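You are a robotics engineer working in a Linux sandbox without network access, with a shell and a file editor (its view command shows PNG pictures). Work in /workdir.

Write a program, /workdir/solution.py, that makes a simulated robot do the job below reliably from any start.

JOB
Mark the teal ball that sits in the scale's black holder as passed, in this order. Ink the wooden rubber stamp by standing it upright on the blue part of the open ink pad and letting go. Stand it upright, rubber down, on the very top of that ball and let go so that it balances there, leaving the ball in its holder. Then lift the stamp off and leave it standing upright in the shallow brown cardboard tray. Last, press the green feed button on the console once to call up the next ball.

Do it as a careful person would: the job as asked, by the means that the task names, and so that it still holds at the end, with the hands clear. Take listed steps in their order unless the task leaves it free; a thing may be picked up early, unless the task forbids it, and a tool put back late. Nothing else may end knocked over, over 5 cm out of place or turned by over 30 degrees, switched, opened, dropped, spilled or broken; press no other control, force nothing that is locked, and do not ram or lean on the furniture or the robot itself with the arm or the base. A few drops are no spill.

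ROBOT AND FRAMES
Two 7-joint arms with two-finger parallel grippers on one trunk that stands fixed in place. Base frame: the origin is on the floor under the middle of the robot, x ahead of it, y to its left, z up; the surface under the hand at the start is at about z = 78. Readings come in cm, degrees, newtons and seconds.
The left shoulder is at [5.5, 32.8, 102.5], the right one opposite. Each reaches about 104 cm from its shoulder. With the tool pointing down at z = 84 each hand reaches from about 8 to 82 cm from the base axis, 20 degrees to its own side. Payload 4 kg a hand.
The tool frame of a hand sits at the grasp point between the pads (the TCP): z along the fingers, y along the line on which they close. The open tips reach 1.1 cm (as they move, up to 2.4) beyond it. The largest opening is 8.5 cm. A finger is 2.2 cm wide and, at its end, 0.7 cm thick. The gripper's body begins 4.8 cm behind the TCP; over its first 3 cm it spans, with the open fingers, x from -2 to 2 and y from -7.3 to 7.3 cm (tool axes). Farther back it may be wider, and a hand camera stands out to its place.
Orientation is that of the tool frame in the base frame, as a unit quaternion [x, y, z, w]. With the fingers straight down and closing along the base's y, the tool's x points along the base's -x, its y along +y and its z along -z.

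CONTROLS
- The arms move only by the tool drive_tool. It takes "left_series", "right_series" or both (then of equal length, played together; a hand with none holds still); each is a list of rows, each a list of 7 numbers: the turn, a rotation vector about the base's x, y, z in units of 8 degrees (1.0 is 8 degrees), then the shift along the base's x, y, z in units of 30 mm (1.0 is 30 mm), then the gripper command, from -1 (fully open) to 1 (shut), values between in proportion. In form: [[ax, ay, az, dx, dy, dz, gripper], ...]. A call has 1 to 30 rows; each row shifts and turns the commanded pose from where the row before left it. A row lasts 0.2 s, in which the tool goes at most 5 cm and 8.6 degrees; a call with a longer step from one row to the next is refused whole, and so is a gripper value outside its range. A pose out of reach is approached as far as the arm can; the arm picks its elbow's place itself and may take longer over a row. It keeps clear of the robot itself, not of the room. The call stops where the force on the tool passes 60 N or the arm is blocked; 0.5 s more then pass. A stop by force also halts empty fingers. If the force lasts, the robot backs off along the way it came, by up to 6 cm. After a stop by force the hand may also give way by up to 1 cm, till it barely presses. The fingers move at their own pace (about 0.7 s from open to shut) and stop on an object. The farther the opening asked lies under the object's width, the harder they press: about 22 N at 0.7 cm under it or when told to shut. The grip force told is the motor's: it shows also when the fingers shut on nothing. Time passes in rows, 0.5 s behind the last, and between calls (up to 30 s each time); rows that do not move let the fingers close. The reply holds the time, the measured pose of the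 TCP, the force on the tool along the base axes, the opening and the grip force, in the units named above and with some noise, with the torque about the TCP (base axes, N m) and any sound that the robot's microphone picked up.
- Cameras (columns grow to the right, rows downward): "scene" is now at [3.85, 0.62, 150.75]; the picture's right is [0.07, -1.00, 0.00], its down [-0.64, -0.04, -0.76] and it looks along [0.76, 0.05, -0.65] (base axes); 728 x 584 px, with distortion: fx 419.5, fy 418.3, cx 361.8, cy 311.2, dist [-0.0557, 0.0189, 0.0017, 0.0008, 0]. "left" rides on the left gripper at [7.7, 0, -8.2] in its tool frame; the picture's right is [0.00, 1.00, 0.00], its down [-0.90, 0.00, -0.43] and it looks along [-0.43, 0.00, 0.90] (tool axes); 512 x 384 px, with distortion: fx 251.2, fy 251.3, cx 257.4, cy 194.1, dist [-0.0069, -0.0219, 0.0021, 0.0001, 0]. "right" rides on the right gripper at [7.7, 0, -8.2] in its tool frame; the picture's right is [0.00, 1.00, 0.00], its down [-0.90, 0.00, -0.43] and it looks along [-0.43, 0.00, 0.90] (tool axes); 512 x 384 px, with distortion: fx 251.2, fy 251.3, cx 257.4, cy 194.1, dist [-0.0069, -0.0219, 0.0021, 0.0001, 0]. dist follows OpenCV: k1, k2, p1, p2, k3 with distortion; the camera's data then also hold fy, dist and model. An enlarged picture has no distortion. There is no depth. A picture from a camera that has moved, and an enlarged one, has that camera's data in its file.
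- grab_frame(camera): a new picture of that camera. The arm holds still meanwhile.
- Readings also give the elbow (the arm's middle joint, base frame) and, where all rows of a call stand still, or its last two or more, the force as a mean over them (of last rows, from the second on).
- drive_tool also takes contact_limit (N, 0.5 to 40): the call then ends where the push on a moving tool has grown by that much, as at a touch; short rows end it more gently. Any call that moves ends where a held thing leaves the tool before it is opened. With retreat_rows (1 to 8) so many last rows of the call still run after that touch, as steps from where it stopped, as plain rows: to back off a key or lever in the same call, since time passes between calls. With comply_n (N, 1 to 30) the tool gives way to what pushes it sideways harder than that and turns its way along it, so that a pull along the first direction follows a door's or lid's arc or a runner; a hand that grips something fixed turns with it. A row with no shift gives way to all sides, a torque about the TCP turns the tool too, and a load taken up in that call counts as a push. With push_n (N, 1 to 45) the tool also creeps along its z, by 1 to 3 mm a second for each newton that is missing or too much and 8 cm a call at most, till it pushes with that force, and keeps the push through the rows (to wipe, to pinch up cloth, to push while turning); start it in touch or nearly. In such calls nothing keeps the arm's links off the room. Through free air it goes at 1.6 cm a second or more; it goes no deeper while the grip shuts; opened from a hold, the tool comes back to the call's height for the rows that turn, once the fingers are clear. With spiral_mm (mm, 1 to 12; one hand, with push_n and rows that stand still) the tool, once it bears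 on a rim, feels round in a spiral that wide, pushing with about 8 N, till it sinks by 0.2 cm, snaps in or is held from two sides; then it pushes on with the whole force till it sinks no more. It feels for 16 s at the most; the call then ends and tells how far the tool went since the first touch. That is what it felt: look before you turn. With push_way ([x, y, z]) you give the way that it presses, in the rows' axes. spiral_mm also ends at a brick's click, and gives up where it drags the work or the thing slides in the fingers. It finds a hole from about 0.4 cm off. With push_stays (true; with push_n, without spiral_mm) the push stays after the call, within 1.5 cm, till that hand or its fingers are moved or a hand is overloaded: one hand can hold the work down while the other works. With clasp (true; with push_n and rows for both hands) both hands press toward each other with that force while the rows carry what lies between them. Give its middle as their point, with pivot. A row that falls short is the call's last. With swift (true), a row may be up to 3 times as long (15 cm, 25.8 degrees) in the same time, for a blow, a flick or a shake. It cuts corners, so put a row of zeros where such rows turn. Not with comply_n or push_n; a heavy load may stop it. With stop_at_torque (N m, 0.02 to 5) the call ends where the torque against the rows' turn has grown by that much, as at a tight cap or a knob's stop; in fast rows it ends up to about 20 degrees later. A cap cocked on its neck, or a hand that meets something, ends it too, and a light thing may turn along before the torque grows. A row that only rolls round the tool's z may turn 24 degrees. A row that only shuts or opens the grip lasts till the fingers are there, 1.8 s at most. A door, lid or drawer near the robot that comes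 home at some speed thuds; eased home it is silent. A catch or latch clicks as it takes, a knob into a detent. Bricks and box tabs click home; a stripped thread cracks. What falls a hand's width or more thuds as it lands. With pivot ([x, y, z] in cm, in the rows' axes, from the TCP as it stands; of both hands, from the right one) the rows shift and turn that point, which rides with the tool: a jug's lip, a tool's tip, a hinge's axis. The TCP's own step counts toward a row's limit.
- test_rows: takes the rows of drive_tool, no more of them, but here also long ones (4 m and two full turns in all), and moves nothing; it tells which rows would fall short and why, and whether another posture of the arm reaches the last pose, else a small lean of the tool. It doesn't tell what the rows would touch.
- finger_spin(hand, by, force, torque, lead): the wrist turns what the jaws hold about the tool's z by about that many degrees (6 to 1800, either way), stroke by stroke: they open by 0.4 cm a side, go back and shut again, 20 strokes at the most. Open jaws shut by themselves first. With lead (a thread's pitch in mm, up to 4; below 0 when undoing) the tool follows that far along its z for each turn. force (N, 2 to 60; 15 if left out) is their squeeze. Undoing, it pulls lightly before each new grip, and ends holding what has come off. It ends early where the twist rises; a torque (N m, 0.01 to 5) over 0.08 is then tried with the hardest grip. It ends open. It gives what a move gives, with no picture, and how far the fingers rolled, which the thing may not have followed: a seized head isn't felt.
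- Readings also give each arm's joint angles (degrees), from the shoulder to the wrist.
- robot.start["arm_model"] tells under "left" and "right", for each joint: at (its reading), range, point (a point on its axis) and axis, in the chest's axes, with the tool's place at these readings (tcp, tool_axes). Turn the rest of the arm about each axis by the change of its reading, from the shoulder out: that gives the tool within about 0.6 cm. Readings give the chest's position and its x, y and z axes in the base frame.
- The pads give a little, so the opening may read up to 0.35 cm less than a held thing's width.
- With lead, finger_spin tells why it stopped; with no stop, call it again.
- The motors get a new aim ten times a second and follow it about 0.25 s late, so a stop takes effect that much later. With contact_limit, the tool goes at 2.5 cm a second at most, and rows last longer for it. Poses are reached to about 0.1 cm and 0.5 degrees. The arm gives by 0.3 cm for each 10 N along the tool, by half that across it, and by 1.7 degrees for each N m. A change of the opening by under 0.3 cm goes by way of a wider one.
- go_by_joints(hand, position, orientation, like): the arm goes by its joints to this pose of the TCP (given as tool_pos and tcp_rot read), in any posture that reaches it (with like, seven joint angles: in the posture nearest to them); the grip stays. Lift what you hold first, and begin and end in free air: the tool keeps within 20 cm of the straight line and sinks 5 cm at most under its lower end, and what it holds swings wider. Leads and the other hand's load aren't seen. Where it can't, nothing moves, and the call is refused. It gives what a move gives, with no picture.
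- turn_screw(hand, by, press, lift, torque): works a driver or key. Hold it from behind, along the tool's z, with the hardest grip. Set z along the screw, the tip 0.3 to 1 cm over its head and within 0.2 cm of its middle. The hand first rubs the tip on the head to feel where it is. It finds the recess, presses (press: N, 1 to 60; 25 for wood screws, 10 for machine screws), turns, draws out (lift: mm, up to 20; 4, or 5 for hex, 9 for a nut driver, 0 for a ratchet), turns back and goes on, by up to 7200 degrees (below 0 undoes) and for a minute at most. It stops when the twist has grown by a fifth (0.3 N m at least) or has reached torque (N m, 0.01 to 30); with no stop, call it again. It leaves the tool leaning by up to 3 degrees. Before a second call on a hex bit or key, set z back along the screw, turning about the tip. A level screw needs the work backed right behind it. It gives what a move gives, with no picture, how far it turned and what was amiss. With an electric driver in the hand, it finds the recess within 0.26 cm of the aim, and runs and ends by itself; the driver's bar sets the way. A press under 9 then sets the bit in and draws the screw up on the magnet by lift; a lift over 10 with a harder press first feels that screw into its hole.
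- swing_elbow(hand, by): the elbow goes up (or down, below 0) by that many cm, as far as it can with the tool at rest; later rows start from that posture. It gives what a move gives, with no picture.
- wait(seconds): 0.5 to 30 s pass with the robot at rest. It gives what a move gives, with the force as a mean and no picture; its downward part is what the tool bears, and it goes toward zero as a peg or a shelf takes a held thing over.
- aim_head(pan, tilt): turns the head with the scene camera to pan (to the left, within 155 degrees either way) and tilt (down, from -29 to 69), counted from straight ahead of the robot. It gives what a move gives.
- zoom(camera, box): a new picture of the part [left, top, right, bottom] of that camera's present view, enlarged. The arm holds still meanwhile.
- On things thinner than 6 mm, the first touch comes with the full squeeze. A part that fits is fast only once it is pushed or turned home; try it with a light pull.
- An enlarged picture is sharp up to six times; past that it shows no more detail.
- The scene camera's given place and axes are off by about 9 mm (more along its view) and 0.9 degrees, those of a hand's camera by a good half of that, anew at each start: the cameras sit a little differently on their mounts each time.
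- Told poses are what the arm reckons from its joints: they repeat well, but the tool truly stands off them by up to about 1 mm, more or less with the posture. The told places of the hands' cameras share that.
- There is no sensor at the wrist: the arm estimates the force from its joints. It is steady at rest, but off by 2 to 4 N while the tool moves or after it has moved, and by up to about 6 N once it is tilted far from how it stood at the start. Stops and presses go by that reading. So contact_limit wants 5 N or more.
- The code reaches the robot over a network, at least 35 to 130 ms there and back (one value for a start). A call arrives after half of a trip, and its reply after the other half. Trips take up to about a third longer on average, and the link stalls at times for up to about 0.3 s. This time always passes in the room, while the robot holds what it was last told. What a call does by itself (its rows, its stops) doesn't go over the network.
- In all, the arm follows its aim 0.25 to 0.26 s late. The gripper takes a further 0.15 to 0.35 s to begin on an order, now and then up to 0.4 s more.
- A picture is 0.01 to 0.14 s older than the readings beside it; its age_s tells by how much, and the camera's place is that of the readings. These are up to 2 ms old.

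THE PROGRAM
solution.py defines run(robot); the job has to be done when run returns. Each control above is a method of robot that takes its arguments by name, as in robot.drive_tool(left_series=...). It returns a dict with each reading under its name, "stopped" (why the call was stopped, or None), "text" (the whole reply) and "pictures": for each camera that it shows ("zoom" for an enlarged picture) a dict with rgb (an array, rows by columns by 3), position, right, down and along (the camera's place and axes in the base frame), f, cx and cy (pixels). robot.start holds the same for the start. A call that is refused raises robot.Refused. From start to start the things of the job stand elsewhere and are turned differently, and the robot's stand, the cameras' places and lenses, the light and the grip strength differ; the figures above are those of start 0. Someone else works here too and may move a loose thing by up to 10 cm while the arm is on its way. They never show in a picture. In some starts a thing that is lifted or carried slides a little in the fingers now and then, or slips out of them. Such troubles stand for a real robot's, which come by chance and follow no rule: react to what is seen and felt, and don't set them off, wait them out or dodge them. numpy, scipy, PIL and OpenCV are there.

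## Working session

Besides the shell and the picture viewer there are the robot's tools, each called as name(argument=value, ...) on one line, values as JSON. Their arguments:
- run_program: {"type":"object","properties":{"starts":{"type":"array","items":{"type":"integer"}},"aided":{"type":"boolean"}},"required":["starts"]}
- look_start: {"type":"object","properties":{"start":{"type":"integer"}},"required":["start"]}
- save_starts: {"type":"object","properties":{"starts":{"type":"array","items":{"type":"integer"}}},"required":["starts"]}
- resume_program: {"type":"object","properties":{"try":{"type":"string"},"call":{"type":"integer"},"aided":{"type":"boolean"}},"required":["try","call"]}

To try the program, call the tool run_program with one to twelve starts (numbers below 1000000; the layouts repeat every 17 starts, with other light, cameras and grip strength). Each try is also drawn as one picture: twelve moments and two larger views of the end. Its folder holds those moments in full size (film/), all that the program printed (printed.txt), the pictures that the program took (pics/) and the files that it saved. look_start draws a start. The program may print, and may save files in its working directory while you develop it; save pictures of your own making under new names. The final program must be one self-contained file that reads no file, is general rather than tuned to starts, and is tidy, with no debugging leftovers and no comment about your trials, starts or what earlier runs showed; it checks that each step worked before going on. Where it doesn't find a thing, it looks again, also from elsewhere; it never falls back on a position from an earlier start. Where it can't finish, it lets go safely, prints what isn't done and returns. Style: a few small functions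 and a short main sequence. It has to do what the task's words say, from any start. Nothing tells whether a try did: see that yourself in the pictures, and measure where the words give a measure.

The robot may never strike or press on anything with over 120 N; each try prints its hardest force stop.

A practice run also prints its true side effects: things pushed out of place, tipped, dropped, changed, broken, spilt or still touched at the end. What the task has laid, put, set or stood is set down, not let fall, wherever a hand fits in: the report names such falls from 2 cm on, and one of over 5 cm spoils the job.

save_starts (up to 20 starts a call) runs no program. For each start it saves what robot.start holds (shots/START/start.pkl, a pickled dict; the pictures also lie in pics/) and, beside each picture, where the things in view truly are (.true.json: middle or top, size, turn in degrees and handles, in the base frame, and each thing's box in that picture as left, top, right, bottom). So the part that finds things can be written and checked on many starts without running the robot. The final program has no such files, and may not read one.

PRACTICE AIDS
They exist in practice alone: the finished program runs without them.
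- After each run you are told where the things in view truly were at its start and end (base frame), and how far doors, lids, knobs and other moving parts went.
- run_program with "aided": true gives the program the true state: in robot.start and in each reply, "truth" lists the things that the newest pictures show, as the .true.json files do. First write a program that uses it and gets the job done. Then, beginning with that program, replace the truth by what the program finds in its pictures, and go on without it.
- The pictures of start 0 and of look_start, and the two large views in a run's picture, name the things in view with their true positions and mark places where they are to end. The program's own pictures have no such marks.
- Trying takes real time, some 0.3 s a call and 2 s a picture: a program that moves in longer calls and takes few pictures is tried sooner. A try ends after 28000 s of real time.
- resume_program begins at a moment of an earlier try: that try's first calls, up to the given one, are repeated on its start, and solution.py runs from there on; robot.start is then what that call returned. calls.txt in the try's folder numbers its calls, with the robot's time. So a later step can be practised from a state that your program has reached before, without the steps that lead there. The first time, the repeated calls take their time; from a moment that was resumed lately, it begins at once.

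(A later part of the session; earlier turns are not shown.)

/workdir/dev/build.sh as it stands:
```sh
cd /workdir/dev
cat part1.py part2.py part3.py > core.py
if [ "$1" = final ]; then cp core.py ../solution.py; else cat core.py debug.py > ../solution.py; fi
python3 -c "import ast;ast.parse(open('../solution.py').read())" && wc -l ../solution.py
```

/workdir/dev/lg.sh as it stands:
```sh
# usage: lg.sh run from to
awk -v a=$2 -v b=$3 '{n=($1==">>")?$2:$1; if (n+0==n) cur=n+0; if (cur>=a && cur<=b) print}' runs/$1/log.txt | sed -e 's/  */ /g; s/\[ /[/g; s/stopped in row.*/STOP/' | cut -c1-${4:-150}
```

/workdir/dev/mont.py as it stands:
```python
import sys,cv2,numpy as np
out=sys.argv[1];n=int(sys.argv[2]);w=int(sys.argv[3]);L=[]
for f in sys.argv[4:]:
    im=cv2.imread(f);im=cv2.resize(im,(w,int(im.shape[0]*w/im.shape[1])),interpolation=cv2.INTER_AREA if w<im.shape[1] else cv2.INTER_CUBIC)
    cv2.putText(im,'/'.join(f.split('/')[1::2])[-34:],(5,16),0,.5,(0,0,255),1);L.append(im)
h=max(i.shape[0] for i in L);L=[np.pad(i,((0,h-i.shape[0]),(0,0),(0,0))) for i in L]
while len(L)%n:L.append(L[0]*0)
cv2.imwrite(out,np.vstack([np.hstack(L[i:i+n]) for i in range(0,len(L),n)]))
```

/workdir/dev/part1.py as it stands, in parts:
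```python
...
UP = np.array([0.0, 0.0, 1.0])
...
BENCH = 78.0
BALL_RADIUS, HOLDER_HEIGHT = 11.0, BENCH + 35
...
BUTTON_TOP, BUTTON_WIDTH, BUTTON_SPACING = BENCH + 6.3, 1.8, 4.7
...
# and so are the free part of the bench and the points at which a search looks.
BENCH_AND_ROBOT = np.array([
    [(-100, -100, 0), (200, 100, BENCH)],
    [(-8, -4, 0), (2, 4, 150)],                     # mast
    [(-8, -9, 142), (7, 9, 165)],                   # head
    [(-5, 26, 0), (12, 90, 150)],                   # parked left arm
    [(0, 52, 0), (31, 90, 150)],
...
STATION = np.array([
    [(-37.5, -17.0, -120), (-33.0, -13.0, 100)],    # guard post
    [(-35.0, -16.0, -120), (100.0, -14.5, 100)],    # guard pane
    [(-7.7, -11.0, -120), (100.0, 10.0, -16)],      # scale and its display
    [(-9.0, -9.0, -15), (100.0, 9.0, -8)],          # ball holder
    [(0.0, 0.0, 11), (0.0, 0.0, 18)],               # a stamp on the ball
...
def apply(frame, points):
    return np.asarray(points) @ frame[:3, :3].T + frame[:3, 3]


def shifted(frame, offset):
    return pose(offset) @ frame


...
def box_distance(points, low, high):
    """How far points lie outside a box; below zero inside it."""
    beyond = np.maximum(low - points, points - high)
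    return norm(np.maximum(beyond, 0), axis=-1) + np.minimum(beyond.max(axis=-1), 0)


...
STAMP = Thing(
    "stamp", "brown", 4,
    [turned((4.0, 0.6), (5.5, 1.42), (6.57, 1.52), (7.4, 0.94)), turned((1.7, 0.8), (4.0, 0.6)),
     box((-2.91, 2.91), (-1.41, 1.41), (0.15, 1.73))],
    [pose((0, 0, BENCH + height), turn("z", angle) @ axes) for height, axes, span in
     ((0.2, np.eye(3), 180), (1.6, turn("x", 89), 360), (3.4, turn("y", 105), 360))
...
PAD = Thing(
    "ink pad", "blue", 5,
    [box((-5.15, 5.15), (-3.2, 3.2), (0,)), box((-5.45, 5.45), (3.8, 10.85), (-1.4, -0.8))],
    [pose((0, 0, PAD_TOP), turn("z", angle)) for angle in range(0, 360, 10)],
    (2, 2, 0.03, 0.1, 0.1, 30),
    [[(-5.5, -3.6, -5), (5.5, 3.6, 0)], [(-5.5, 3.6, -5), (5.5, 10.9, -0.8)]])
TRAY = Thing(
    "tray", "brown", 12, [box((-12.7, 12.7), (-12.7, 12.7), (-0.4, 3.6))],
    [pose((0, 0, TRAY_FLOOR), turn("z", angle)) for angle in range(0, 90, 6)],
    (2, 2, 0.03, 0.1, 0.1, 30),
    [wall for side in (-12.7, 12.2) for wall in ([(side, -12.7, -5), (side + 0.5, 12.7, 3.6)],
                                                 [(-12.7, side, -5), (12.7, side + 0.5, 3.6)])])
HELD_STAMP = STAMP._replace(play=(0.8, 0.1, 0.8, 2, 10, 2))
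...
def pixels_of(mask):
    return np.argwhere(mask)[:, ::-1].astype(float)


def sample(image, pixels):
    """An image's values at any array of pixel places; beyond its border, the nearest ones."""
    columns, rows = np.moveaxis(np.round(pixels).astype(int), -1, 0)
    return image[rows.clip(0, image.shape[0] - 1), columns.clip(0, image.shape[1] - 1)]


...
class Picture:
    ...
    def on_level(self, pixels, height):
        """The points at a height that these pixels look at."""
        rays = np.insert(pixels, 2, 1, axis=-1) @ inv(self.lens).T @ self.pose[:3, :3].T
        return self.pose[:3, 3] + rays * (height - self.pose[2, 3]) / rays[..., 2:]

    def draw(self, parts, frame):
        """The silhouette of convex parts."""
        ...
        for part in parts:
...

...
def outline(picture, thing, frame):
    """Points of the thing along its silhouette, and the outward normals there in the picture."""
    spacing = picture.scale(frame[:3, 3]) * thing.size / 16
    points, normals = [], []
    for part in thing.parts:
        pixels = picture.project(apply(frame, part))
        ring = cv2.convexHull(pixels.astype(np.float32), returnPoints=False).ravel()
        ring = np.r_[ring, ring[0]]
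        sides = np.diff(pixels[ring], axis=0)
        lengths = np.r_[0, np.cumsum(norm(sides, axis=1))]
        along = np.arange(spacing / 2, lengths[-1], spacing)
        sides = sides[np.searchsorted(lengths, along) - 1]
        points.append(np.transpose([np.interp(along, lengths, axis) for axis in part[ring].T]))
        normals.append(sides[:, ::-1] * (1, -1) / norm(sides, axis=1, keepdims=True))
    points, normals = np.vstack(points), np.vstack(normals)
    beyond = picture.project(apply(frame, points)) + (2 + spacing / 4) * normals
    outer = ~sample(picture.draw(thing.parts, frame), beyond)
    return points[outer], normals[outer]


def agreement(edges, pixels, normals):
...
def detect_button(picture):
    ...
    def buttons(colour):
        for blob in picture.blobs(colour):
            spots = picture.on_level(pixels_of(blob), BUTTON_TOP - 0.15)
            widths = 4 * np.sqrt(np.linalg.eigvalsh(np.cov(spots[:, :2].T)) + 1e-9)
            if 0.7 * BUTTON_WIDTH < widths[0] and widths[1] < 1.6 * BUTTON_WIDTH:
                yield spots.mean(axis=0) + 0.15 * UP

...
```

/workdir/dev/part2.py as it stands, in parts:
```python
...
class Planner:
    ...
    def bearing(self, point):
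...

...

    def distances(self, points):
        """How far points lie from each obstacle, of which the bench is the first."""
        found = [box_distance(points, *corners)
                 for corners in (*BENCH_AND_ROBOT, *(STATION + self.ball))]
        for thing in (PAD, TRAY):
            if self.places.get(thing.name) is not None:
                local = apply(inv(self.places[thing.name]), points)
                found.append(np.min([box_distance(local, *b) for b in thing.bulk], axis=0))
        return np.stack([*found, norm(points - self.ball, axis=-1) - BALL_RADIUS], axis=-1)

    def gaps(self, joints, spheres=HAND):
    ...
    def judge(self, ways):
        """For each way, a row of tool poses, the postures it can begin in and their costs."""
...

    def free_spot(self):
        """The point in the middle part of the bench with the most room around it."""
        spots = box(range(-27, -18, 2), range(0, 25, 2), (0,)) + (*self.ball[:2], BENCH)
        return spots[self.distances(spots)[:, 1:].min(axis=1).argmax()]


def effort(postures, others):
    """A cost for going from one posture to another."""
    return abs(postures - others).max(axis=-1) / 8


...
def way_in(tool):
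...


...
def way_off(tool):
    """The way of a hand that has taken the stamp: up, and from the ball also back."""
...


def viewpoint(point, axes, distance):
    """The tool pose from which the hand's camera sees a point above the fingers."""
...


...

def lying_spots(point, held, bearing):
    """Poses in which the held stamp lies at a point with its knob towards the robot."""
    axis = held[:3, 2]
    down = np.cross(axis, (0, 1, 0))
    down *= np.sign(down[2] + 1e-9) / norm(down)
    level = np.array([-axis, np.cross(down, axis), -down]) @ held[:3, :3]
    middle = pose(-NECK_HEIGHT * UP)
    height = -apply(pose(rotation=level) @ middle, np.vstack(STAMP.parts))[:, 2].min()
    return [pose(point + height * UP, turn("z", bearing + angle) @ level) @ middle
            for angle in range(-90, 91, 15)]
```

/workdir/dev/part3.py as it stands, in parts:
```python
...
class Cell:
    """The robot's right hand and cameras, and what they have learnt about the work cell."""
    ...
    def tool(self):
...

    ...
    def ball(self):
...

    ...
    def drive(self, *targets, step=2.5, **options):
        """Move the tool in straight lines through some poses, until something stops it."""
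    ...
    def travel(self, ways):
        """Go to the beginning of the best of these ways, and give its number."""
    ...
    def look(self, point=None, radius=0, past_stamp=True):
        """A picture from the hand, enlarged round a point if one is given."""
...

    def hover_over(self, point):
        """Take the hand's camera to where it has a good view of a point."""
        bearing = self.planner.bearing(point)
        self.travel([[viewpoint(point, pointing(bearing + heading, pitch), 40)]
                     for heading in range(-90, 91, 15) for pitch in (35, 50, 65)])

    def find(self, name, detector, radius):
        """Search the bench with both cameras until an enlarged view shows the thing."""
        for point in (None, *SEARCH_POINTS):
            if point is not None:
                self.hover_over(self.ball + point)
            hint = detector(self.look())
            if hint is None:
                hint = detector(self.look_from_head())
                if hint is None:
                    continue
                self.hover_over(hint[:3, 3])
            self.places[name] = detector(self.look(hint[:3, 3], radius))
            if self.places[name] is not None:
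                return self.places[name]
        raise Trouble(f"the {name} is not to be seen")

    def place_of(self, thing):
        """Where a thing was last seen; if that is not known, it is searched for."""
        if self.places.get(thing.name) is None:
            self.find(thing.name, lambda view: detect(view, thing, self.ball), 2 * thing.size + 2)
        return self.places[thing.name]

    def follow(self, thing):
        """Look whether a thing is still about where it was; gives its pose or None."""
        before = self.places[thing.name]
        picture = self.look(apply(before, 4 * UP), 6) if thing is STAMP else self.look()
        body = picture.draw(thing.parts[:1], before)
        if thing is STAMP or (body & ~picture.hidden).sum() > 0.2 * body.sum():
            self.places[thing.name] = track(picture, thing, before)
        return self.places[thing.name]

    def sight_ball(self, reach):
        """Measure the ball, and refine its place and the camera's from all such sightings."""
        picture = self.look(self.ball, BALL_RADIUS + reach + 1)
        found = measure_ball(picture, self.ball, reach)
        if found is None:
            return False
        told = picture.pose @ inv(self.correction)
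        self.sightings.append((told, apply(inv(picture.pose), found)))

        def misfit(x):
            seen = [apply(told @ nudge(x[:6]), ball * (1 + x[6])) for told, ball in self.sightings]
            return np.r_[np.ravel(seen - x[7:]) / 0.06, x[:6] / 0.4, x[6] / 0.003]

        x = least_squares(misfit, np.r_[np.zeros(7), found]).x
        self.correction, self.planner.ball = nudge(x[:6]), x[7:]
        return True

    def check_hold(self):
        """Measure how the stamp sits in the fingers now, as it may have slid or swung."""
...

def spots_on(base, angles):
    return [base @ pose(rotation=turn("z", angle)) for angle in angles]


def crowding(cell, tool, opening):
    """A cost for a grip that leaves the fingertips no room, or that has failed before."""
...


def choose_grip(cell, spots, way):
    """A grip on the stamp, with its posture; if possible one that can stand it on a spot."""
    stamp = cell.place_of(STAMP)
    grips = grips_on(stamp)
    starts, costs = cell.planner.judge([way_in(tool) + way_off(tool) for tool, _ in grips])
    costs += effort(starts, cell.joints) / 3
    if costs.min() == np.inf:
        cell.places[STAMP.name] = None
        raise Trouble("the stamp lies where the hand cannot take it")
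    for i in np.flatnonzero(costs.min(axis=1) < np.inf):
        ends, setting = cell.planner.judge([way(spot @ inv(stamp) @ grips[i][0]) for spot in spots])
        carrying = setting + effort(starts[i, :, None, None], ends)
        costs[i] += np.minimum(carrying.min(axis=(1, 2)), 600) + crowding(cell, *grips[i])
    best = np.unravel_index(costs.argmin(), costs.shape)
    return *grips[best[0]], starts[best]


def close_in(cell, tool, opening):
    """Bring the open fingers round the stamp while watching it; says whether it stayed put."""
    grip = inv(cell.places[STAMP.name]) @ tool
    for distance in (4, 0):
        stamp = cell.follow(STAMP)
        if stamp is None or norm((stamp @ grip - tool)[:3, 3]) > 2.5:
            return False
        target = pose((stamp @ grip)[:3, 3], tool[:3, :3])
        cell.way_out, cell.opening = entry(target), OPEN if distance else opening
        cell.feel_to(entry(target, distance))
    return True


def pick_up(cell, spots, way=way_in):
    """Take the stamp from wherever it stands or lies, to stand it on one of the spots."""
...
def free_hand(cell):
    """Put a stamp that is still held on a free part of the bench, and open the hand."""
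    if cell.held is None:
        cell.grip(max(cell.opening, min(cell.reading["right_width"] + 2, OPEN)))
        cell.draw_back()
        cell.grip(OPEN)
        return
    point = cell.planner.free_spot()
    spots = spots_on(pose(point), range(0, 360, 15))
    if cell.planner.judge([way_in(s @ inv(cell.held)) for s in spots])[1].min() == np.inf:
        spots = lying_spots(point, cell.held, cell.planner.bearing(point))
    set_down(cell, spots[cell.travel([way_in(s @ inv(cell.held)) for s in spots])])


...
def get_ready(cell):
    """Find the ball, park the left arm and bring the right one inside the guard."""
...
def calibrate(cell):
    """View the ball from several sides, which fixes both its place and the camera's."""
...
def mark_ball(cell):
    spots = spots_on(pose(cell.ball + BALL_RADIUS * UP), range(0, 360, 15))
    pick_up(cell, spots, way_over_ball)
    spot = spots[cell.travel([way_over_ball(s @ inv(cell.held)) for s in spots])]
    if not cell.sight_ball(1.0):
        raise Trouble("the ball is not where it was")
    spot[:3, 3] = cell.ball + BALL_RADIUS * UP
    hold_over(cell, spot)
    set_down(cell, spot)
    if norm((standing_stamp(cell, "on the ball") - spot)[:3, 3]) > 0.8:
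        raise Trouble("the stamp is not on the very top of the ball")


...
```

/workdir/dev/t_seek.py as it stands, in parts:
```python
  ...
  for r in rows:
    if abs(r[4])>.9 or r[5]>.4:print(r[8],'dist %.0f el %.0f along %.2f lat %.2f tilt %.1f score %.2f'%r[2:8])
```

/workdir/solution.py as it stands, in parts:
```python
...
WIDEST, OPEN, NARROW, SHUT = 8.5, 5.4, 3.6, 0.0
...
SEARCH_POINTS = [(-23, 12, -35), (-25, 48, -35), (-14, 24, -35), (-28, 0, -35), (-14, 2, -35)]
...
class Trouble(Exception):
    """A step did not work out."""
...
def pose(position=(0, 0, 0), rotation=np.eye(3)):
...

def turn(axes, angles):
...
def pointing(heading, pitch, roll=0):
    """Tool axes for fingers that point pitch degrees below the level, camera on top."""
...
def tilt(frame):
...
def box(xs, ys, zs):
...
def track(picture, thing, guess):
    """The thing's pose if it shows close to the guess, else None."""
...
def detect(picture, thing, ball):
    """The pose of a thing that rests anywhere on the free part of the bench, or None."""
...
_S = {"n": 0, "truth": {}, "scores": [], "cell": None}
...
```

```bash
cd /workdir/dev; python3 - <<'EOF'
import re
def sub(fn,a,b):
    s=open(fn).read();assert s.count(a)==1,(fn,a,s.count(a));open(fn,'w').write(s.replace(a,b))
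# rubber face
sub('part1.py','''    outer = ~sample(picture.draw(thing.parts, frame), beyond)
''','''    outer = ~sample(picture.draw(thing.parts, frame), beyond)
    if (inv(frame) @ picture.pose)[2, 3] < 0:
        outer &= points[:, 2] > 0.3     # seen from below, the rubber blurs the lowest edges
''')
# button
sub('part1.py','''            spots = picture.on_level(pixels_of(blob), BUTTON_TOP - 0.15)''','''            spots = picture.on_level(pixels_of(blob), BUTTON_TOP - 0.4)''')
sub('part1.py','''            if 0.7 * BUTTON_WIDTH < widths[0] and widths[1] < 1.6 * BUTTON_WIDTH:
                yield spots.mean(axis=0) + 0.15 * UP''','''            if 0.7 * BUTTON_WIDTH < widths[0] and widths[1] < 2.2 * BUTTON_WIDTH:
                yield spots.mean(axis=0) + 0.4 * UP''')
sub('part1.py','''    [wall for side in (-12.7, 12.2) for wall in ([(side, -12.7, -5), (side + 0.5, 12.7, 3.6)],
                                                 [(-12.7, side, -5), (12.7, side + 0.5, 3.6)])])''','''    [[(-12.7, -12.7, -5), (12.7, 12.7, 0)],
     *([(side, -12.7, -5), (side + 0.5, 12.7, 3.6)] for side in (-12.7, 12.2)),
     *([(-12.7, side, -5), (12.7, side + 0.5, 3.6)] for side in (-12.7, 12.2))])''')
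sub('part1.py','''BENCH_AND_ROBOT = np.array([
    [(-100, -100, 0), (200, 100, BENCH)],
''','''ROBOT = np.array([
''')
sub('part2.py','''    def distances(self, points):
        """How far points lie from each obstacle, of which the bench is the first."""
        found = [box_distance(points, *corners)
                 for corners in (*BENCH_AND_ROBOT, *(STATION + self.ball))]
        for thing in (PAD, TRAY):
            if self.places.get(thing.name) is not None:
                local = apply(inv(self.places[thing.name]), points)
                found.append(np.min([box_distance(local, *b) for b in thing.bulk], axis=0))
        return np.stack([*found, norm(points - self.ball, axis=-1) - BALL_RADIUS], axis=-1)
''','''    def supports(self, points):
        """How far points lie from each thing that the stamp may rest on."""
        found = [points[..., 2] - BENCH, norm(points - self.ball, axis=-1) - BALL_RADIUS]
        for thing in (PAD, TRAY):
            if self.places.get(thing.name) is not None:
                local = apply(inv(self.places[thing.name]), points)
                found.append(np.min([box_distance(local, *b) for b in thing.bulk], axis=0))
        return found

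    def distances(self, points):
        """How far points lie from each obstacle, of which the bench is the first."""
        fixed = [box_distance(points, *corners) for corners in (*ROBOT, *(STATION + self.ball))]
        return np.stack(self.supports(points) + fixed, axis=-1)

    def grounded(self, stamp, eye):
        """A stamp's pose, drawn along the line of sight until it is out of what it rests on."""
        way, points = eye - stamp[:3, 3], np.vstack([np.zeros(3), *STAMP.parts])
        for _ in range(3):
            depth = -np.min(self.supports(apply(stamp, points)))
            stamp = shifted(stamp, max(depth, 0) * way / norm(way))
        return stamp
''')
EOF
sh build.sh; sed -i 's/    if abs(r\[4\])>.9 or r\[5\]>.4:print/    if (abs(r[4])>.9 or r[5]>.4) and not("start6" in r[8] and int(r[8].split("_")[2])>54):print/' t_seek.py; python3 t_seek.py '011_start6/trk_0[45]*' '011_start15/trk_0[3-8]*' 2>/dev/null
```

```text
1136 ../solution.py
('detect', False, 'side') 1 dist 41 along 0.38+-0.00 (max 0.38) lat 0.14 (max 0.14) tilt 0.8 score min 0.94
('detect', False, 'sole') 1 dist 41 along 0.56+-0.00 (max 0.56) lat 0.37 (max 0.37) tilt 105.2 score min 0.82
('detect', True, 'sole') 10 dist 29 along 0.41+-0.20 (max 0.71) lat 0.20 (max 0.27) tilt 2.1 score min 0.67
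('held', False, 'side') 1 dist 13 along 0.08+-0.00 (max 0.08) lat 0.06 (max 0.06) tilt 0.2 score min 0.90
('held', False, 'top') 3 dist 13 along 0.11+-0.19 (max 0.37) lat 0.08 (max 0.10) tilt 0.4 score min 0.89
('held', True, 'side') 1 dist 12 along 0.25+-0.00 (max 0.25) lat 0.11 (max 0.11) tilt 0.1 score min 0.96
('track', False, 'top') 5 dist 21 along 0.22+-0.17 (max 0.51) lat 0.10 (max 0.13) tilt 0.6 score min 0.93
('track', True, 'side') 2 dist 20 along -0.50+-0.87 (max 1.36) lat 0.67 (max 1.11) tilt 79.6 score min 0.56
('track', True, 'sole') 1 dist 20 along 0.38+-0.00 (max 0.38) lat 0.17 (max 0.17) tilt 2.0 score min 0.95
011_start15/trk_068_track.pkz dist 24 el 59 along -1.36 lat 1.11 tilt -79.6 score 0.56
```

```bash
cd /workdir; sh dev/lg.sh 011_start15 29 38 130; python3 dev/mont.py dev/a.png 3 512 runs/011_start15/dbg_030.jpg runs/011_start15/dbg_031.jpg runs/010_start0/dbg_093.jpg
```

```text
 29 detect ink pad OK 0.86 at [56.45 -13.35 79.36] d tilt 0.0 err [-0.15 -0.15] yaw -14/-13.0 cpu 0.6
 >> 29 pick_up
 30 detect stamp OK 0.79 at [48.4 -25.96 80.49] d tilt 112.2 err [0.05 -1.57 -2.61] yaw 87/92.0 tilt 0 cpu 2.1
 31 detect stamp OK 0.94 at [48.5 -28.09 77.69] d tilt 0.8 err [-0.1 -0.24 -0.31] yaw 92/92.0 tilt 0 cpu 0.4
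 31 grip heading -88 pitch 44 x_z 0.72 in stamp [-0. 0. 5.7] 5.4 cpu 2.8
32 go_by 48.5 [46.81 -15.17 98.18] [31 28 -17 91 -144 -77 67] gap 10.8@5 F [-0.5, 1.0, 0.2] w 5.45 like 2 
33 go_by 50.6 [48.42 -24.09 92.58] [35 42 -2 88 -143 -84 39] gap 10.8@6 F [0.0, -0.2, -0.2] w 5.45 like 2 
 34 track stamp OK 0.93 at [48.66 -27.88 77.92] d [0.15 0.2 0.23] tilt 0.3 err [0.05 -0.1 -0.08] yaw 92/92.0 tilt 0 cpu 0.1
35 drive 53.7 [48.56 -26.42 87.27] [34 45 -2 93 -140 -75 34] gap 8.5@6 F [-0.7, 0.8, -0.6] w 5.41 15 
 36 track stamp OK 0.93 at [48.67 -27.8 77.97] d [0.01 0.08 0.05] tilt 0.3 err [0.06 -0.02 -0.03] yaw 92/92.0 tilt 0 cpu 0.1
37 drive 56.0 [48.65 -27.79 83.7 ] [32 48 -1 95 -139 -71 32] gap 5.6@0 F [-0.8, 0.2, 0.5] w 5.45 15 
38 drive 57.6 [48.63 -27.81 83.69] [32 48 -1 95 -139 -71 32] gap 5.5@0 F [-1.0, -0.2, 1.3] w 2.92 
```

View /workdir/dev/a.png

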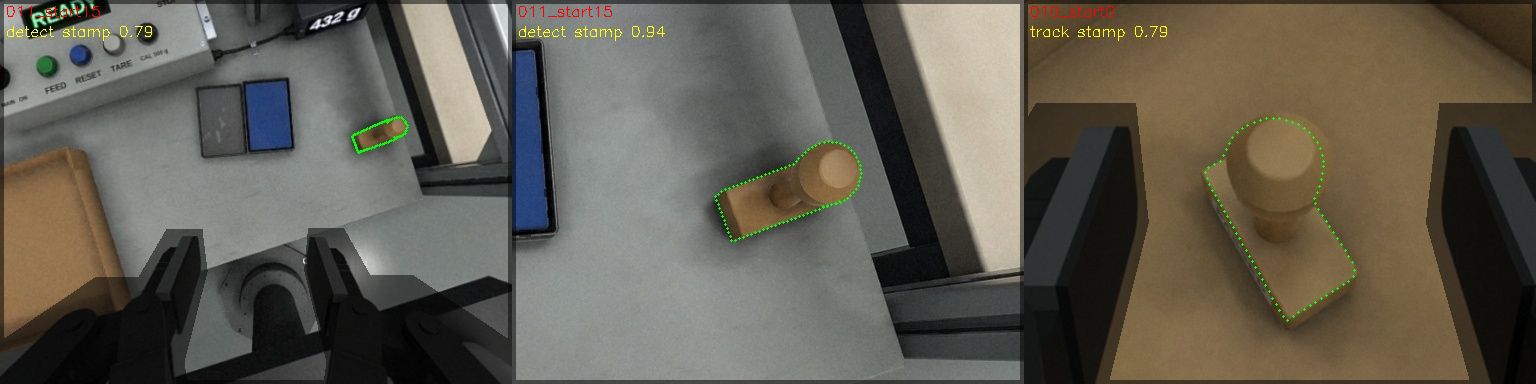

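```bash
cd /workdir/dev; cat > ed.py <<'EOF'
def sub(fn,a,b):
    fn='/workdir/dev/'+fn;s=open(fn).read();assert s.count(a)==1,(fn,a,s.count(a));open(fn,'w').write(s.replace(a,b))
def between(fn,a,b,new):
    fn='/workdir/dev/'+fn;s=open(fn).read();assert s.count(a)==1,(a,s.count(a));i=s.index(a);j=s.index(b,i+1) if b else len(s);open(fn,'w').write(s[:i]+new+s[j:])
EOF
python3 - <<'EOF'
from ed import *
between('part3.py','    def hover_over(self, point):','    def sight_ball(','''    def hover_over(self, point):
        """Take the hand's camera to a place, not always the same, with a good view of a point."""
        headings = self.planner.bearing(point) + self.planner.random.uniform(-90, 90, 12)
        self.travel([[viewpoint(point, pointing(heading, pitch), 40)]
                     for heading in headings for pitch in (45, 55, 65)])

    def find(self, name, detector, radius):
        """Search the bench with both cameras until an enlarged view from above shows the thing."""
        for point, view in product((None, *SEARCH_POINTS), (self.look, self.look_from_head)):
            if point is not None and view == self.look:
                self.hover_over(self.ball + point)
            hint = detector(view())
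            if hint is not None:
                with suppress(Trouble):
                    self.hover_over(hint[:3, 3])
                    if self.note(name, detector(self.look(hint[:3, 3], radius))) is not None:
                        return self.places[name]
        raise Trouble(f"the {name} is not to be seen")

    def note(self, name, place):
        """Remember where the hand's camera has just seen a thing, or that it has not."""
        if name == STAMP.name and place is not None:
            place = self.planner.grounded(place, (self.tool @ self.mount)[:3, 3])
        self.places[name] = place
        return place

    def place_of(self, thing):
        """Where a thing was last seen; if that is not known, it is searched for."""
        if self.places.get(thing.name) is None:
            self.find(thing.name, lambda view: detect(view, thing, self.ball), 2 * thing.size + 2)
        return self.places[thing.name]

    def follow(self, thing):
        """Look whether a thing is still about where it was; gives its pose or None."""
        before = self.places[thing.name]
        picture = self.look(apply(before, 4 * UP), 6) if thing is STAMP else self.look()
        body = picture.draw(thing.parts[:1], before)
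        if thing is STAMP or (body & ~picture.hidden).sum() > 0.2 * body.sum():
            self.note(thing.name, track(picture, thing, before))
        return self.places[thing.name]

''')
between('part3.py','def choose_grip(','def close_in(','''def choose_grip(cell, spots, way):
    """A grip on the stamp, with its posture; if possible one that can stand it on a spot."""
    stamp = cell.place_of(STAMP)
    grips = grips_on(stamp)
    starts, costs = cell.planner.judge([way_in(tool) + way_off(tool) for tool, _ in grips])
    costs += effort(starts, cell.joints) / 3
    if costs.min() == np.inf:
        cell.places[STAMP.name] = None
        raise Trouble("the stamp lies where the hand cannot take it")
    aims = [(spots, way, 0), (cell.planner.free_spots(), way_in, 400)]
    for i in np.flatnonzero(costs.min(axis=1) < np.inf):
        grip, carrying = inv(stamp) @ grips[i][0], 800
        for targets, approach, detour in aims:
            ends, setting = cell.planner.judge([approach(target @ grip) for target in targets])
            setting = (setting + effort(starts[i, :, None, None], ends)).min(axis=(1, 2))
            carrying = np.minimum(carrying, setting + detour)
        costs[i] += carrying + crowding(cell, *grips[i])
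    best = np.unravel_index(costs.argmin(), costs.shape)
    return *grips[best[0]], starts[best]


''')
sub('part3.py','''    point = cell.planner.free_spot()
    spots = spots_on(pose(point), range(0, 360, 15))
    if cell.planner.judge([way_in(s @ inv(cell.held)) for s in spots])[1].min() == np.inf:
        spots = lying_spots(point, cell.held, cell.planner.bearing(point))
''','''    spots = cell.planner.free_spots()
    if cell.planner.judge([way_in(s @ inv(cell.held)) for s in spots])[1].min() == np.inf:
        spots = lying_spots(spots[0][:3, 3], cell.held)
''')
sub('part3.py','''def spots_on(base, angles):
    return [base @ pose(rotation=turn("z", angle)) for angle in angles]


''','')
between('part2.py','    def free_spot(self):','def effort(','''    def free_spots(self):
        """Ways to stand the stamp in the middle part of the bench, where there is most room."""
        points = box(range(-27, -18, 2), range(0, 25, 2), (0,)) + (*self.ball[:2], BENCH)
        return spots_on(pose(points[self.distances(points)[:, 1:].min(axis=1).argmax()]))


def spots_on(base, angles=range(0, 360, 15)):
    return [base @ pose(rotation=turn("z", angle)) for angle in angles]


''')
sub('part2.py','def lying_spots(point, held, bearing):','def lying_spots(point, held):')
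sub('part2.py','''turn("z", bearing + angle) @ level) @ middle
            for angle in range(-90, 91, 15)]''','''turn("z", angle) @ level) @ middle
            for angle in range(-30, 31, 15)]''')
sub('part3.py','spots_on(pose(cell.ball + BALL_RADIUS * UP), range(0, 360, 15))','spots_on(pose(cell.ball + BALL_RADIUS * UP))')
EOF
cat > lab1.py <<'EOF'


# ---- LAB: grip security
def _offset(cell):
    cell.look(cell.tool[:3, 3], 6)
    t = _S["truth"]["rubber stamp"]
    return np.array(t["centre"]) - cell.tool[:3, 3], t["tilt"], t["yaw"]
_grips = grips_on
def grips_on(stamp):
    if tilt(stamp) < 45 and _S.get("force"):
        h, p = _S["force"]
        return [(stamp @ pose(h * UP, pointing(heading, p)), OPEN) for heading in range(0, 360, 15)]
    return _grips(stamp)
def lab(cell):
    cell.place_of(TRAY); cell.place_of(PAD)
    moves = 0
    while moves < 70:
        try:
            _S["force"] = LAB_GRIP
            spots = cell.planner.free_spots()
            lying = tilt(cell.place_of(STAMP)) > 45
            pick_up(cell, spots)
            if lying:
                free_hand(cell); continue
            spot = spots[cell.travel([way_in(s @ inv(cell.held)) for s in spots])]
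            home = shifted(spot @ inv(cell.held), 4.5 * UP)
            cell.drive(home); ref = _offset(cell)
            while moves < 70:
                moves += 1
                cell.drive(shifted(home, (0, 10 * (-1) ** moves, 0)))
                now = _offset(cell)
                if norm(now[0] - ref[0]) > 0.25 or abs(now[1] - ref[1]) > 3:
                    print("move", moves, "slide", now[0] - ref[0], "tilt", ref[1], now[1], "yaw", ref[2], now[2], "w", cell.reading["right_width"])
                    cell.check_hold(); break
            free_hand(cell)
        except Trouble as t:
            print("move", moves, t); moves += 1
            if "seen" in str(t): return
            with suppress(Trouble): free_hand(cell)
def _run(robot):
    cell = Cell(robot); get_ready(cell); calibrate(cell); lab(cell)
EOF
sh build.sh; (cat lab1.py; echo "LAB_GRIP = (5.2, 80)") >> ../solution.py; python3 -c "import sys; sys.path.insert(0,'..'); import solution"
```

```text
1143 ../solution.py
```

run_program(starts=[1,3,6,15], aided=true)

```text
start 1: the program ran to its end; ended at 628 s after 505 calls; force stops 0; side effects: stamp tipped; picture: runs/012_start1/film.png
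truly, at the start (base frame, cm): rubber stamp middle [38.4, -13.9, 81.7], turned -35.0 degrees; ink pad top [44.2, 4.9, 79.4], turned -175.0 degrees; soccer ball middle [69.8, -16.9, 113.0], turned -90.0 degrees; box lid top [47.8, 25.2, 78.4], turned 90.0 degrees; feed button middle [65.8, 18.5, 83.9], slid to -0.0 (shut 0.0, open 0.4); scale ball holder middle [69.9, -16.9, 100.5], slid to 0.06 (shut -0.1, open 0.4); box lid middle [47.8, 25.2, 80.0], turned 90.0 degrees; main switch middle [66.6, 25.5, 84.5], turned to 90.0 degrees (shut 0.0, open 90.0); air valve lever middle [69.1, 37.0, 84.0], turned to 90.0 degrees (shut 0.0, open 90.0); ink pad middle [44.5, 1.3, 78.8], turned -175.0 degrees; emergency stop middle [72.9, 0.5, 85.9], slid to 0.0 (shut 0.0, open 0.8); calibrate button middle [65.8, 4.4, 83.9], slid to -0.0 (shut 0.0, open 0.4); index card middle [43.0, -48.0, 78.1], turned -87.0 degrees
truly, at the end (base frame, cm): rubber stamp middle [59.7, -10.7, 79.5], turned -41.0 degrees; ink pad top [44.2, 5.0, 79.4], turned -175.0 degrees; soccer ball middle [69.8, -16.9, 113.0], turned -90.0 degrees; box lid top [47.8, 25.2, 78.4], turned 90.0 degrees; feed button middle [65.8, 18.5, 83.9], slid to -0.0 (shut 0.0, open 0.4); scale ball holder middle [69.9, -16.9, 100.5], slid to 0.06 (shut -0.1, open 0.4); ink pad middle [44.5, 1.4, 78.8], turned -175.0 degrees; calibrate button middle [65.8, 4.4, 83.9], slid to -0.0 (shut 0.0, open 0.4); tare button middle [65.8, 9.1, 83.9], slid to -0.0 (shut 0.0, open 0.4); emergency stop middle [72.9, 0.5, 85.9], slid to 0.0 (shut 0.0, open 0.8); reset button middle [65.8, 13.8, 83.9], slid to -0.0 (shut 0.0, open 0.4); box lid middle [47.8, 25.2, 80.0], turned 90.0 degrees
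truly, parts that move: feed button slides from 0 (shut) to 4 (open) mm: -0 at the start, -0 to -0 on the way, -0 at the end; scale ball holder slides from -1 (shut) to 4 (open) mm: 0.6 at the start, 0.6 to 0.6 on the way, 0.6 at the end; main switch turns from 0 (shut) to 90 (open) degrees: 90 at the start, 90 to 90 on the way, 90 at the end; air valve lever turns from 0 (shut) to 90 (open) degrees: 90 at the start, 90 to 90 on the way, 90 at the end; emergency stop slides from 0 (shut) to 8 (open) mm: 0 at the start, 0 to 0 on the way, 0 at the end; calibrate button slides from 0 (shut) to 4 (open) mm: -0 at the start, -0 to -0 on the way, -0 at the end; tare button slides from 0 (shut) to 4 (open) mm: -0 at the start, -0 to -0 on the way, -0 at the end; reset button slides from 0 (shut) to 4 (open) mm: -0 at the start, -0 to -0 on the way, -0 at the end

move 23 the stamp lies where the hand cannot take it
move 24 the stamp lies where the hand cannot take it
move 25 the stamp lies where the hand cannot take it
move 26 the stamp lies where the hand cannot take it
move 27 the stamp lies where the hand cannot take it
move 28 the stamp lies where the hand cannot take it
move 29 the stamp lies where the hand cannot take it
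move 30 the stamp lies where the hand cannot take it
move 31 the stamp lies where the hand cannot take it
move 32 the stamp lies where the hand cannot take it
move 33 the stamp lies where the hand cannot take it
move 34 the stamp lies where the hand cannot take it
move 35 the stamp lies where the hand cannot take it
move 36 the stamp lies where the hand cannot take it
move 37 the stamp lies where the hand cannot take it
move 38 the stamp lies where the hand cannot take it
move 39 the stamp lies where the hand cannot take it
move 40 the stamp lies where the hand cannot take it
move 41 the stamp lies where the hand cannot take it
move 42 the stamp lies where the hand cannot take it
move 43 the stamp lies where the hand cannot take it
move 44 the stamp lies where the hand cannot take it
move 45 the stamp lies where the hand cannot take it
move 46 the stamp lies where the hand cannot take it
move 47 the stamp lies where the hand cannot take it
move 48 the stamp lies where the hand cannot take it
move 49 the stamp lies where the hand cannot take it
move 50 the stamp lies where the hand cannot take it
move 51 the stamp lies where the hand cannot take it
move 52 the stamp lies where the hand cannot take it
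move 53 the stamp lies where the hand cannot take it
move 54 the stamp lies where the hand cannot take it
move 55 the stamp lies where the hand cannot take it
move 56 the stamp lies where the hand cannot take it
move 57 the stamp lies where the hand cannot take it
move 58 the stamp lies where the hand cannot take it
move 59 the stamp lies where the hand cannot take it
move 60 the stamp lies where the hand cannot take it
move 61 the stamp lies where the hand cannot take it
move 62 the stamp lies where the hand cannot take it
move 63 the stamp lies where the hand cannot take it
move 64 the stamp lies where the hand cannot take it
move 65 the stamp lies where the hand cannot take it
move 66 the stamp lies where the hand cannot take it
move 67 the stamp lies where the hand cannot take it
move 68 the stamp lies where the hand cannot take it
move 69 the stamp lies where the hand cannot take it
cpu 145

start 3: the program crashed; ended at 450 s after 287 calls; force stops 5, the hardest at 97 N; side effects: stamp tipped; stamp is still touched; picture: runs/012_start3/film.png
truly, at the start (base frame, cm): rubber stamp middle [46.6, -24.5, 81.7], turned 81.0 degrees; ink pad top [48.9, -8.3, 79.4], turned -24.0 degrees; soccer ball middle [74.8, -26.9, 113.0], turned -90.0 degrees; box lid top [49.0, 33.7, 78.4], turned -102.0 degrees; feed button middle [70.8, 8.5, 83.9], slid to -0.0 (shut 0.0, open 0.4); scale ball holder middle [74.9, -26.9, 100.5], slid to 0.06 (shut -0.1, open 0.4); box lid middle [49.0, 33.7, 80.0], turned -102.0 degrees; ink pad middle [50.3, -5.0, 78.8], turned -24.0 degrees; calibrate button middle [70.8, -5.6, 83.9], slid to -0.0 (shut 0.0, open 0.4); emergency stop middle [77.9, -9.5, 85.9], slid to 0.0 (shut 0.0, open 0.8); tare button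 middle [70.8, -0.9, 83.9], slid to -0.0 (shut 0.0, open 0.4)
truly, at the end (base frame, cm): rubber stamp middle [48.7, -27.4, 88.4], turned 34.0 degrees; ink pad top [48.9, -8.3, 79.4], turned -24.0 degrees; soccer ball middle [74.8, -26.9, 113.0], turned -90.0 degrees; box lid top [49.0, 33.7, 78.4], turned -102.0 degrees; feed button middle [70.8, 8.5, 83.9], slid to -0.0 (shut 0.0, open 0.4); ink pad middle [50.3, -5.0, 78.8], turned -24.0 degrees; scale ball holder middle [74.9, -26.9, 100.5], slid to 0.06 (shut -0.1, open 0.4); index card middle [48.0, -58.0, 78.1], turned -87.0 degrees; calibrate button middle [70.8, -5.6, 83.9], slid to -0.0 (shut 0.0, open 0.4); emergency stop middle [77.9, -9.5, 85.9], slid to 0.0 (shut 0.0, open 0.8); tare button middle [70.8, -0.9, 83.9], slid to -0.0 (shut 0.0, open 0.4); reset button middle [70.8, 3.8, 83.9], slid to -0.0 (shut 0.0, open 0.4)
truly, parts that move: feed button slides from 0 (shut) to 4 (open) mm: -0 at the start, -0 to -0 on the way, -0 at the end; scale ball holder slides from -1 (shut) to 4 (open) mm: 0.6 at the start, 0.6 to 0.6 on the way, 0.6 at the end; calibrate button slides from 0 (shut) to 4 (open) mm: -0 at the start, -0 to -0 on the way, -0 at the end; emergency stop slides from 0 (shut) to 8 (open) mm: 0 at the start, 0 to 0 on the way, 0 at the end; tare button slides from 0 (shut) to 4 (open) mm: -0 at the start, -0 to -0 on the way, -0 at the end; reset button slides from 0 (shut) to 4 (open) mm: -0 at the start, -0 to -0 on the way, -0 at the end; main switch turns from 0 (shut) to 90 (open) degrees: 90 at the start, 90 to 90 on the way, 90 at the end; air valve lever turns from 0 (shut) to 90 (open) degrees: 90 at the start, 90 to 90 on the way, 90 at the end
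 w 3.0
move 4 the stamp slipped out of the fingers
move 11 the stamp slipped out of the fingers
move 12 go_by_joints was refused: it found no way there; nothing moved
move 13 the stamp lies where the hand cannot take it
move 14 the stamp lies where the hand cannot take it
move 17 slide [-0.07 -0.04 -0.02] tilt 4 10 yaw 43.0 47.0 w 3.0
move 19 slide [-0.14 -0.04  0.1 ] tilt 3 10 yaw 43.0 46.0 w 2.96
move 21 slide [-0.03 -0.04 -0.02] tilt 4 11 yaw 43.0 46.0 w 2.96
move 23 the stamp slipped out of the fingers
move 24 the arm cannot get there
cpu 40
Traceback (most recent call last):
ValueError: not enough values to unpack (expected 2, got 0)

During handling of the above exception, another exception occurred:

Traceback (most recent call last):
  File "solution.py", line 1139, in run
    _run(robot)
    ~~~~^^^^^^^
  File "solution.py", line 1184, in _run
    cell = Cell(robot); get_ready(cell); calibrate(cell); lab(cell)
                                                          ~~~^^^^^^
  File "solution.py", line 1165, in lab
    pick_up(cell, spots)
    ~~~~~~~^^^^^^^^^^^^^
  File "solution.py", line 1130, in g
    print("  >>", _S["n"], f.__name__); return f(cell, *a, **k)
                                               ~^^^^^^^^^^^^^^^
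  File "solution.py", line 892, in pick_up
    if close_in(cell, tool, opening):
       ~~~~~~~~^^^^^^^^^^^^^^^^^^^^^
  File "solution.py", line 875, in close_in
    grip = inv(cell.places[STAMP.name]) @ tool
           ~~~^^^^^^^^^^^^^^^^^^^^^^^^^
numpy.linalg.LinAlgError: 0-dimensional array given. Array must be at least two-dimensional

start 6: the program crashed; ended at 242 s after 156 calls; force stops 2, the hardest at 81 N; side effects: stamp tipped; stamp is still touched; picture: runs/012_start6/film.png
truly, at the start (base frame, cm): rubber stamp middle [35.5, -6.1, 81.7], turned -175.0 degrees; ink pad top [45.5, -4.0, 79.4], turned -68.0 degrees; soccer ball middle [69.8, -21.9, 113.0], turned -90.0 degrees; box lid top [44.7, 36.3, 78.4], turned 110.0 degrees; feed button middle [65.8, 13.5, 83.9], slid to -0.0 (shut 0.0, open 0.4); scale ball holder middle [69.9, -21.9, 100.5], slid to 0.06 (shut -0.1, open 0.4); box lid middle [44.7, 36.3, 80.0], turned 110.0 degrees; ink pad middle [48.9, -2.6, 78.8], turned -68.0 degrees; calibrate button middle [65.8, -0.6, 83.9], slid to -0.0 (shut 0.0, open 0.4); emergency stop middle [72.9, -4.5, 85.9], slid to 0.0 (shut 0.0, open 0.8); main switch middle [66.6, 20.5, 84.5], turned to 90.0 degrees (shut 0.0, open 90.0); air valve lever middle [69.1, 32.0, 84.0], turned to 90.0 degrees (shut 0.0, open 90.0); tare button middle [65.8, 4.1, 83.9], slid to -0.0 (shut 0.0, open 0.4)
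truly, at the end (base frame, cm): rubber stamp middle [49.2, -21.5, 88.6], turned -164.0 degrees; ink pad top [45.5, -4.0, 79.4], turned -68.0 degrees; soccer ball middle [69.8, -21.9, 113.0], turned -90.0 degrees; box lid top [44.7, 36.3, 78.4], turned 110.0 degrees; feed button middle [65.8, 13.5, 83.9], slid to -0.0 (shut 0.0, open 0.4); ink pad middle [48.9, -2.6, 78.8], turned -68.0 degrees; scale ball holder middle [69.9, -21.9, 100.5], slid to 0.06 (shut -0.1, open 0.4); calibrate button middle [65.8, -0.6, 83.9], slid to -0.0 (shut 0.0, open 0.4); emergency stop middle [72.9, -4.5, 85.9], slid to 0.0 (shut 0.0, open 0.8); tare button middle [65.8, 4.1, 83.9], slid to -0.0 (shut 0.0, open 0.4); index card middle [43.0, -53.0, 78.1], turned -87.0 degrees; reset button middle [65.8, 8.8, 83.9], slid to -0.0 (shut 0.0, open 0.4)
truly, parts that move: feed button slides from 0 (shut) to 4 (open) mm: -0 at the start, -0 to -0 on the way, -0 at the end; scale ball holder slides from -1 (shut) to 4 (open) mm: 0.6 at the start, 0.6 to 0.6 on the way, 0.6 at the end; calibrate button slides from 0 (shut) to 4 (open) mm: -0 at the start, -0 to -0 on the way, -0 at the end; emergency stop slides from 0 (shut) to 8 (open) mm: 0 at the start, 0 to 0 on the way, 0 at the end; main switch turns from 0 (shut) to 90 (open) degrees: 90 at the start, 90 to 90 on the way, 90 at the end; air valve lever turns from 0 (shut) to 90 (open) degrees: 90 at the start, 90 to 90 on the way, 90 at the end; tare button slides from 0 (shut) to 4 (open) mm: -0 at the start, -0 to -0 on the way, -0 at the end; reset button slides from 0 (shut) to 4 (open) mm: -0 at the start, -0 to -0 on the way, -0 at the end
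move 1 slide [ 0.12 -0.2   0.08] tilt 0 7 yaw 150.0 152.0 w 2.99
move 3 slide [ 0.04 -0.17 -0.02] tilt 1 8 yaw 166.0 168.0 w 2.99
move 5 slide [ 0.03 -0.28 -0.  ] tilt 1 7 yaw 166.0 166.0 w 2.99
move 6 the stamp slipped out of the fingers
move 7 the arm cannot get there
cpu 20
Traceback (most recent call last):
ValueError: not enough values to unpack (expected 2, got 0)

During handling of the above exception, another exception occurred:

Traceback (most recent call last):
  File "solution.py", line 1139, in run
    _run(robot)
    ~~~~^^^^^^^
  File "solution.py", line 1184, in _run
    cell = Cell(robot); get_ready(cell); calibrate(cell); lab(cell)
                                                          ~~~^^^^^^
  File "solution.py", line 1165, in lab
    pick_up(cell, spots)
    ~~~~~~~^^^^^^^^^^^^^
  File "solution.py", line 1130, in g
    print("  >>", _S["n"], f.__name__); return f(cell, *a, **k)
                                               ~^^^^^^^^^^^^^^^
  File "solution.py", line 892, in pick_up
    if close_in(cell, tool, opening):
       ~~~~~~~~^^^^^^^^^^^^^^^^^^^^^
  File "solution.py", line 875, in close_in
    grip = inv(cell.places[STAMP.name]) @ tool
           ~~~^^^^^^^^^^^^^^^^^^^^^^^^^
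numpy.linalg.LinAlgError: 0-dimensional array given. Array must be at least two-dimensional

start 15: the program ran to its end; ended at 885 s after 578 calls; force stops 0; side effects: none; picture: runs/012_start15/film.png
truly, at the start (base frame, cm): rubber stamp middle [48.6, -27.8, 81.7], turned 92.0 degrees; ink pad top [56.6, -13.2, 79.4], turned -13.0 degrees; soccer ball middle [74.8, -21.9, 113.0], turned -90.0 degrees; box lid top [48.1, 28.5, 78.4], turned 89.0 degrees; feed button middle [70.8, 13.5, 83.9], slid to -0.0 (shut 0.0, open 0.4); scale ball holder middle [74.9, -21.9, 100.5], slid to 0.06 (shut -0.1, open 0.4); box lid middle [48.1, 28.5, 80.0], turned 89.0 degrees; ink pad middle [57.4, -9.7, 78.8], turned -13.0 degrees; calibrate button middle [70.8, -0.6, 83.9], slid to -0.0 (shut 0.0, open 0.4); emergency stop middle [77.9, -4.5, 85.9], slid to 0.0 (shut 0.0, open 0.8)
truly, at the end (base frame, cm): rubber stamp middle [48.0, 1.3, 81.7], turned 31.0 degrees; ink pad top [56.6, -13.4, 79.4], turned -13.0 degrees; soccer ball middle [74.8, -21.9, 113.0], turned -90.0 degrees; box lid top [48.1, 28.7, 78.4], turned 89.0 degrees; ink pad middle [57.4, -9.9, 78.8], turned -13.0 degrees; tare button middle [70.8, 4.1, 83.9], slid to -0.0 (shut 0.0, open 0.4); calibrate button middle [70.8, -0.6, 83.9], slid to -0.0 (shut 0.0, open 0.4); box lid middle [48.1, 28.7, 80.0], turned 89.0 degrees; main switch middle [71.6, 20.5, 84.5], turned to 90.0 degrees (shut 0.0, open 90.0); emergency stop middle [77.9, -4.5, 85.9], slid to 0.0 (shut 0.0, open 0.8); air valve lever middle [74.1, 32.0, 84.0], turned to 90.0 degrees (shut 0.0, open 90.0)
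truly, parts that move: feed button slides from 0 (shut) to 4 (open) mm: -0 at the start, -0 to -0 on the way, -0 at the end; scale ball holder slides from -1 (shut) to 4 (open) mm: 0.6 at the start, 0.6 to 0.6 on the way, 0.6 at the end; calibrate button slides from 0 (shut) to 4 (open) mm: -0 at the start, -0 to -0 on the way, -0 at the end; emergency stop slides from 0 (shut) to 8 (open) mm: 0 at the start, 0 to 0 on the way, 0 at the end; tare button slides from 0 (shut) to 4 (open) mm: -0 at the start, -0 to -0 on the way, -0 at the end; reset button slides from 0 (shut) to 4 (open) mm: -0 at the start, -0 to -0 on the way, -0 at the end; main switch turns from 0 (shut) to 90 (open) degrees: 90 at the start, 90 to 90 on the way, 90 at the end; air valve lever turns from 0 (shut) to 90 (open) degrees: 90 at the start, 90 to 90 on the way, 90 at the end
move 3 slide [-0.05 -0.01  0.7 ] tilt 3 3 yaw 119.0 118.0 w 2.99
move 4 the stamp slipped out of the fingers
move 13 the stamp slipped out of the fingers
move 14 the stamp slipped out of the fingers
move 19 slide [-0.05 -0.    0.73] tilt 4 4 yaw 75.0 73.0 w 2.99
move 24 slide [-0.01  0.05  0.6 ] tilt 4 4 yaw 90.0 88.0 w 2.99
move 27 slide [-0.07  0.05  0.33] tilt 4 3 yaw 74.0 74.0 w 3.04
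move 33 slide [ 0.04 -0.03  0.77] tilt 4 4 yaw 89.0 87.0 w 3.08
move 37 the stamp slipped out of the fingers
move 39 slide [-0.03  0.01  0.45] tilt 1 1 yaw 165.0 163.0 w 3.04
move 43 slide [-0.01  0.01  0.66] tilt 0 1 yaw -180.0 179.0 w 3.08
move 50 the stamp slipped out of the fingers
move 51 the stamp slipped out of the fingers
move 54 slide [-0.1   0.08  0.55] tilt 4 4 yaw 74.0 74.0 w 3.08
move 55 slide [-0.12  0.05  0.52] tilt 6 7 yaw 59.0 56.0 w 2.99
move 58 slide [-0.1   0.04  0.37] tilt 5 5 yaw 59.0 57.0 w 3.04
move 66 slide [-0.05  0.11  0.31] tilt 5 6 yaw 45.0 43.0 w 3.04
move 66 the stamp slipped out of the fingers
cpu 50
```

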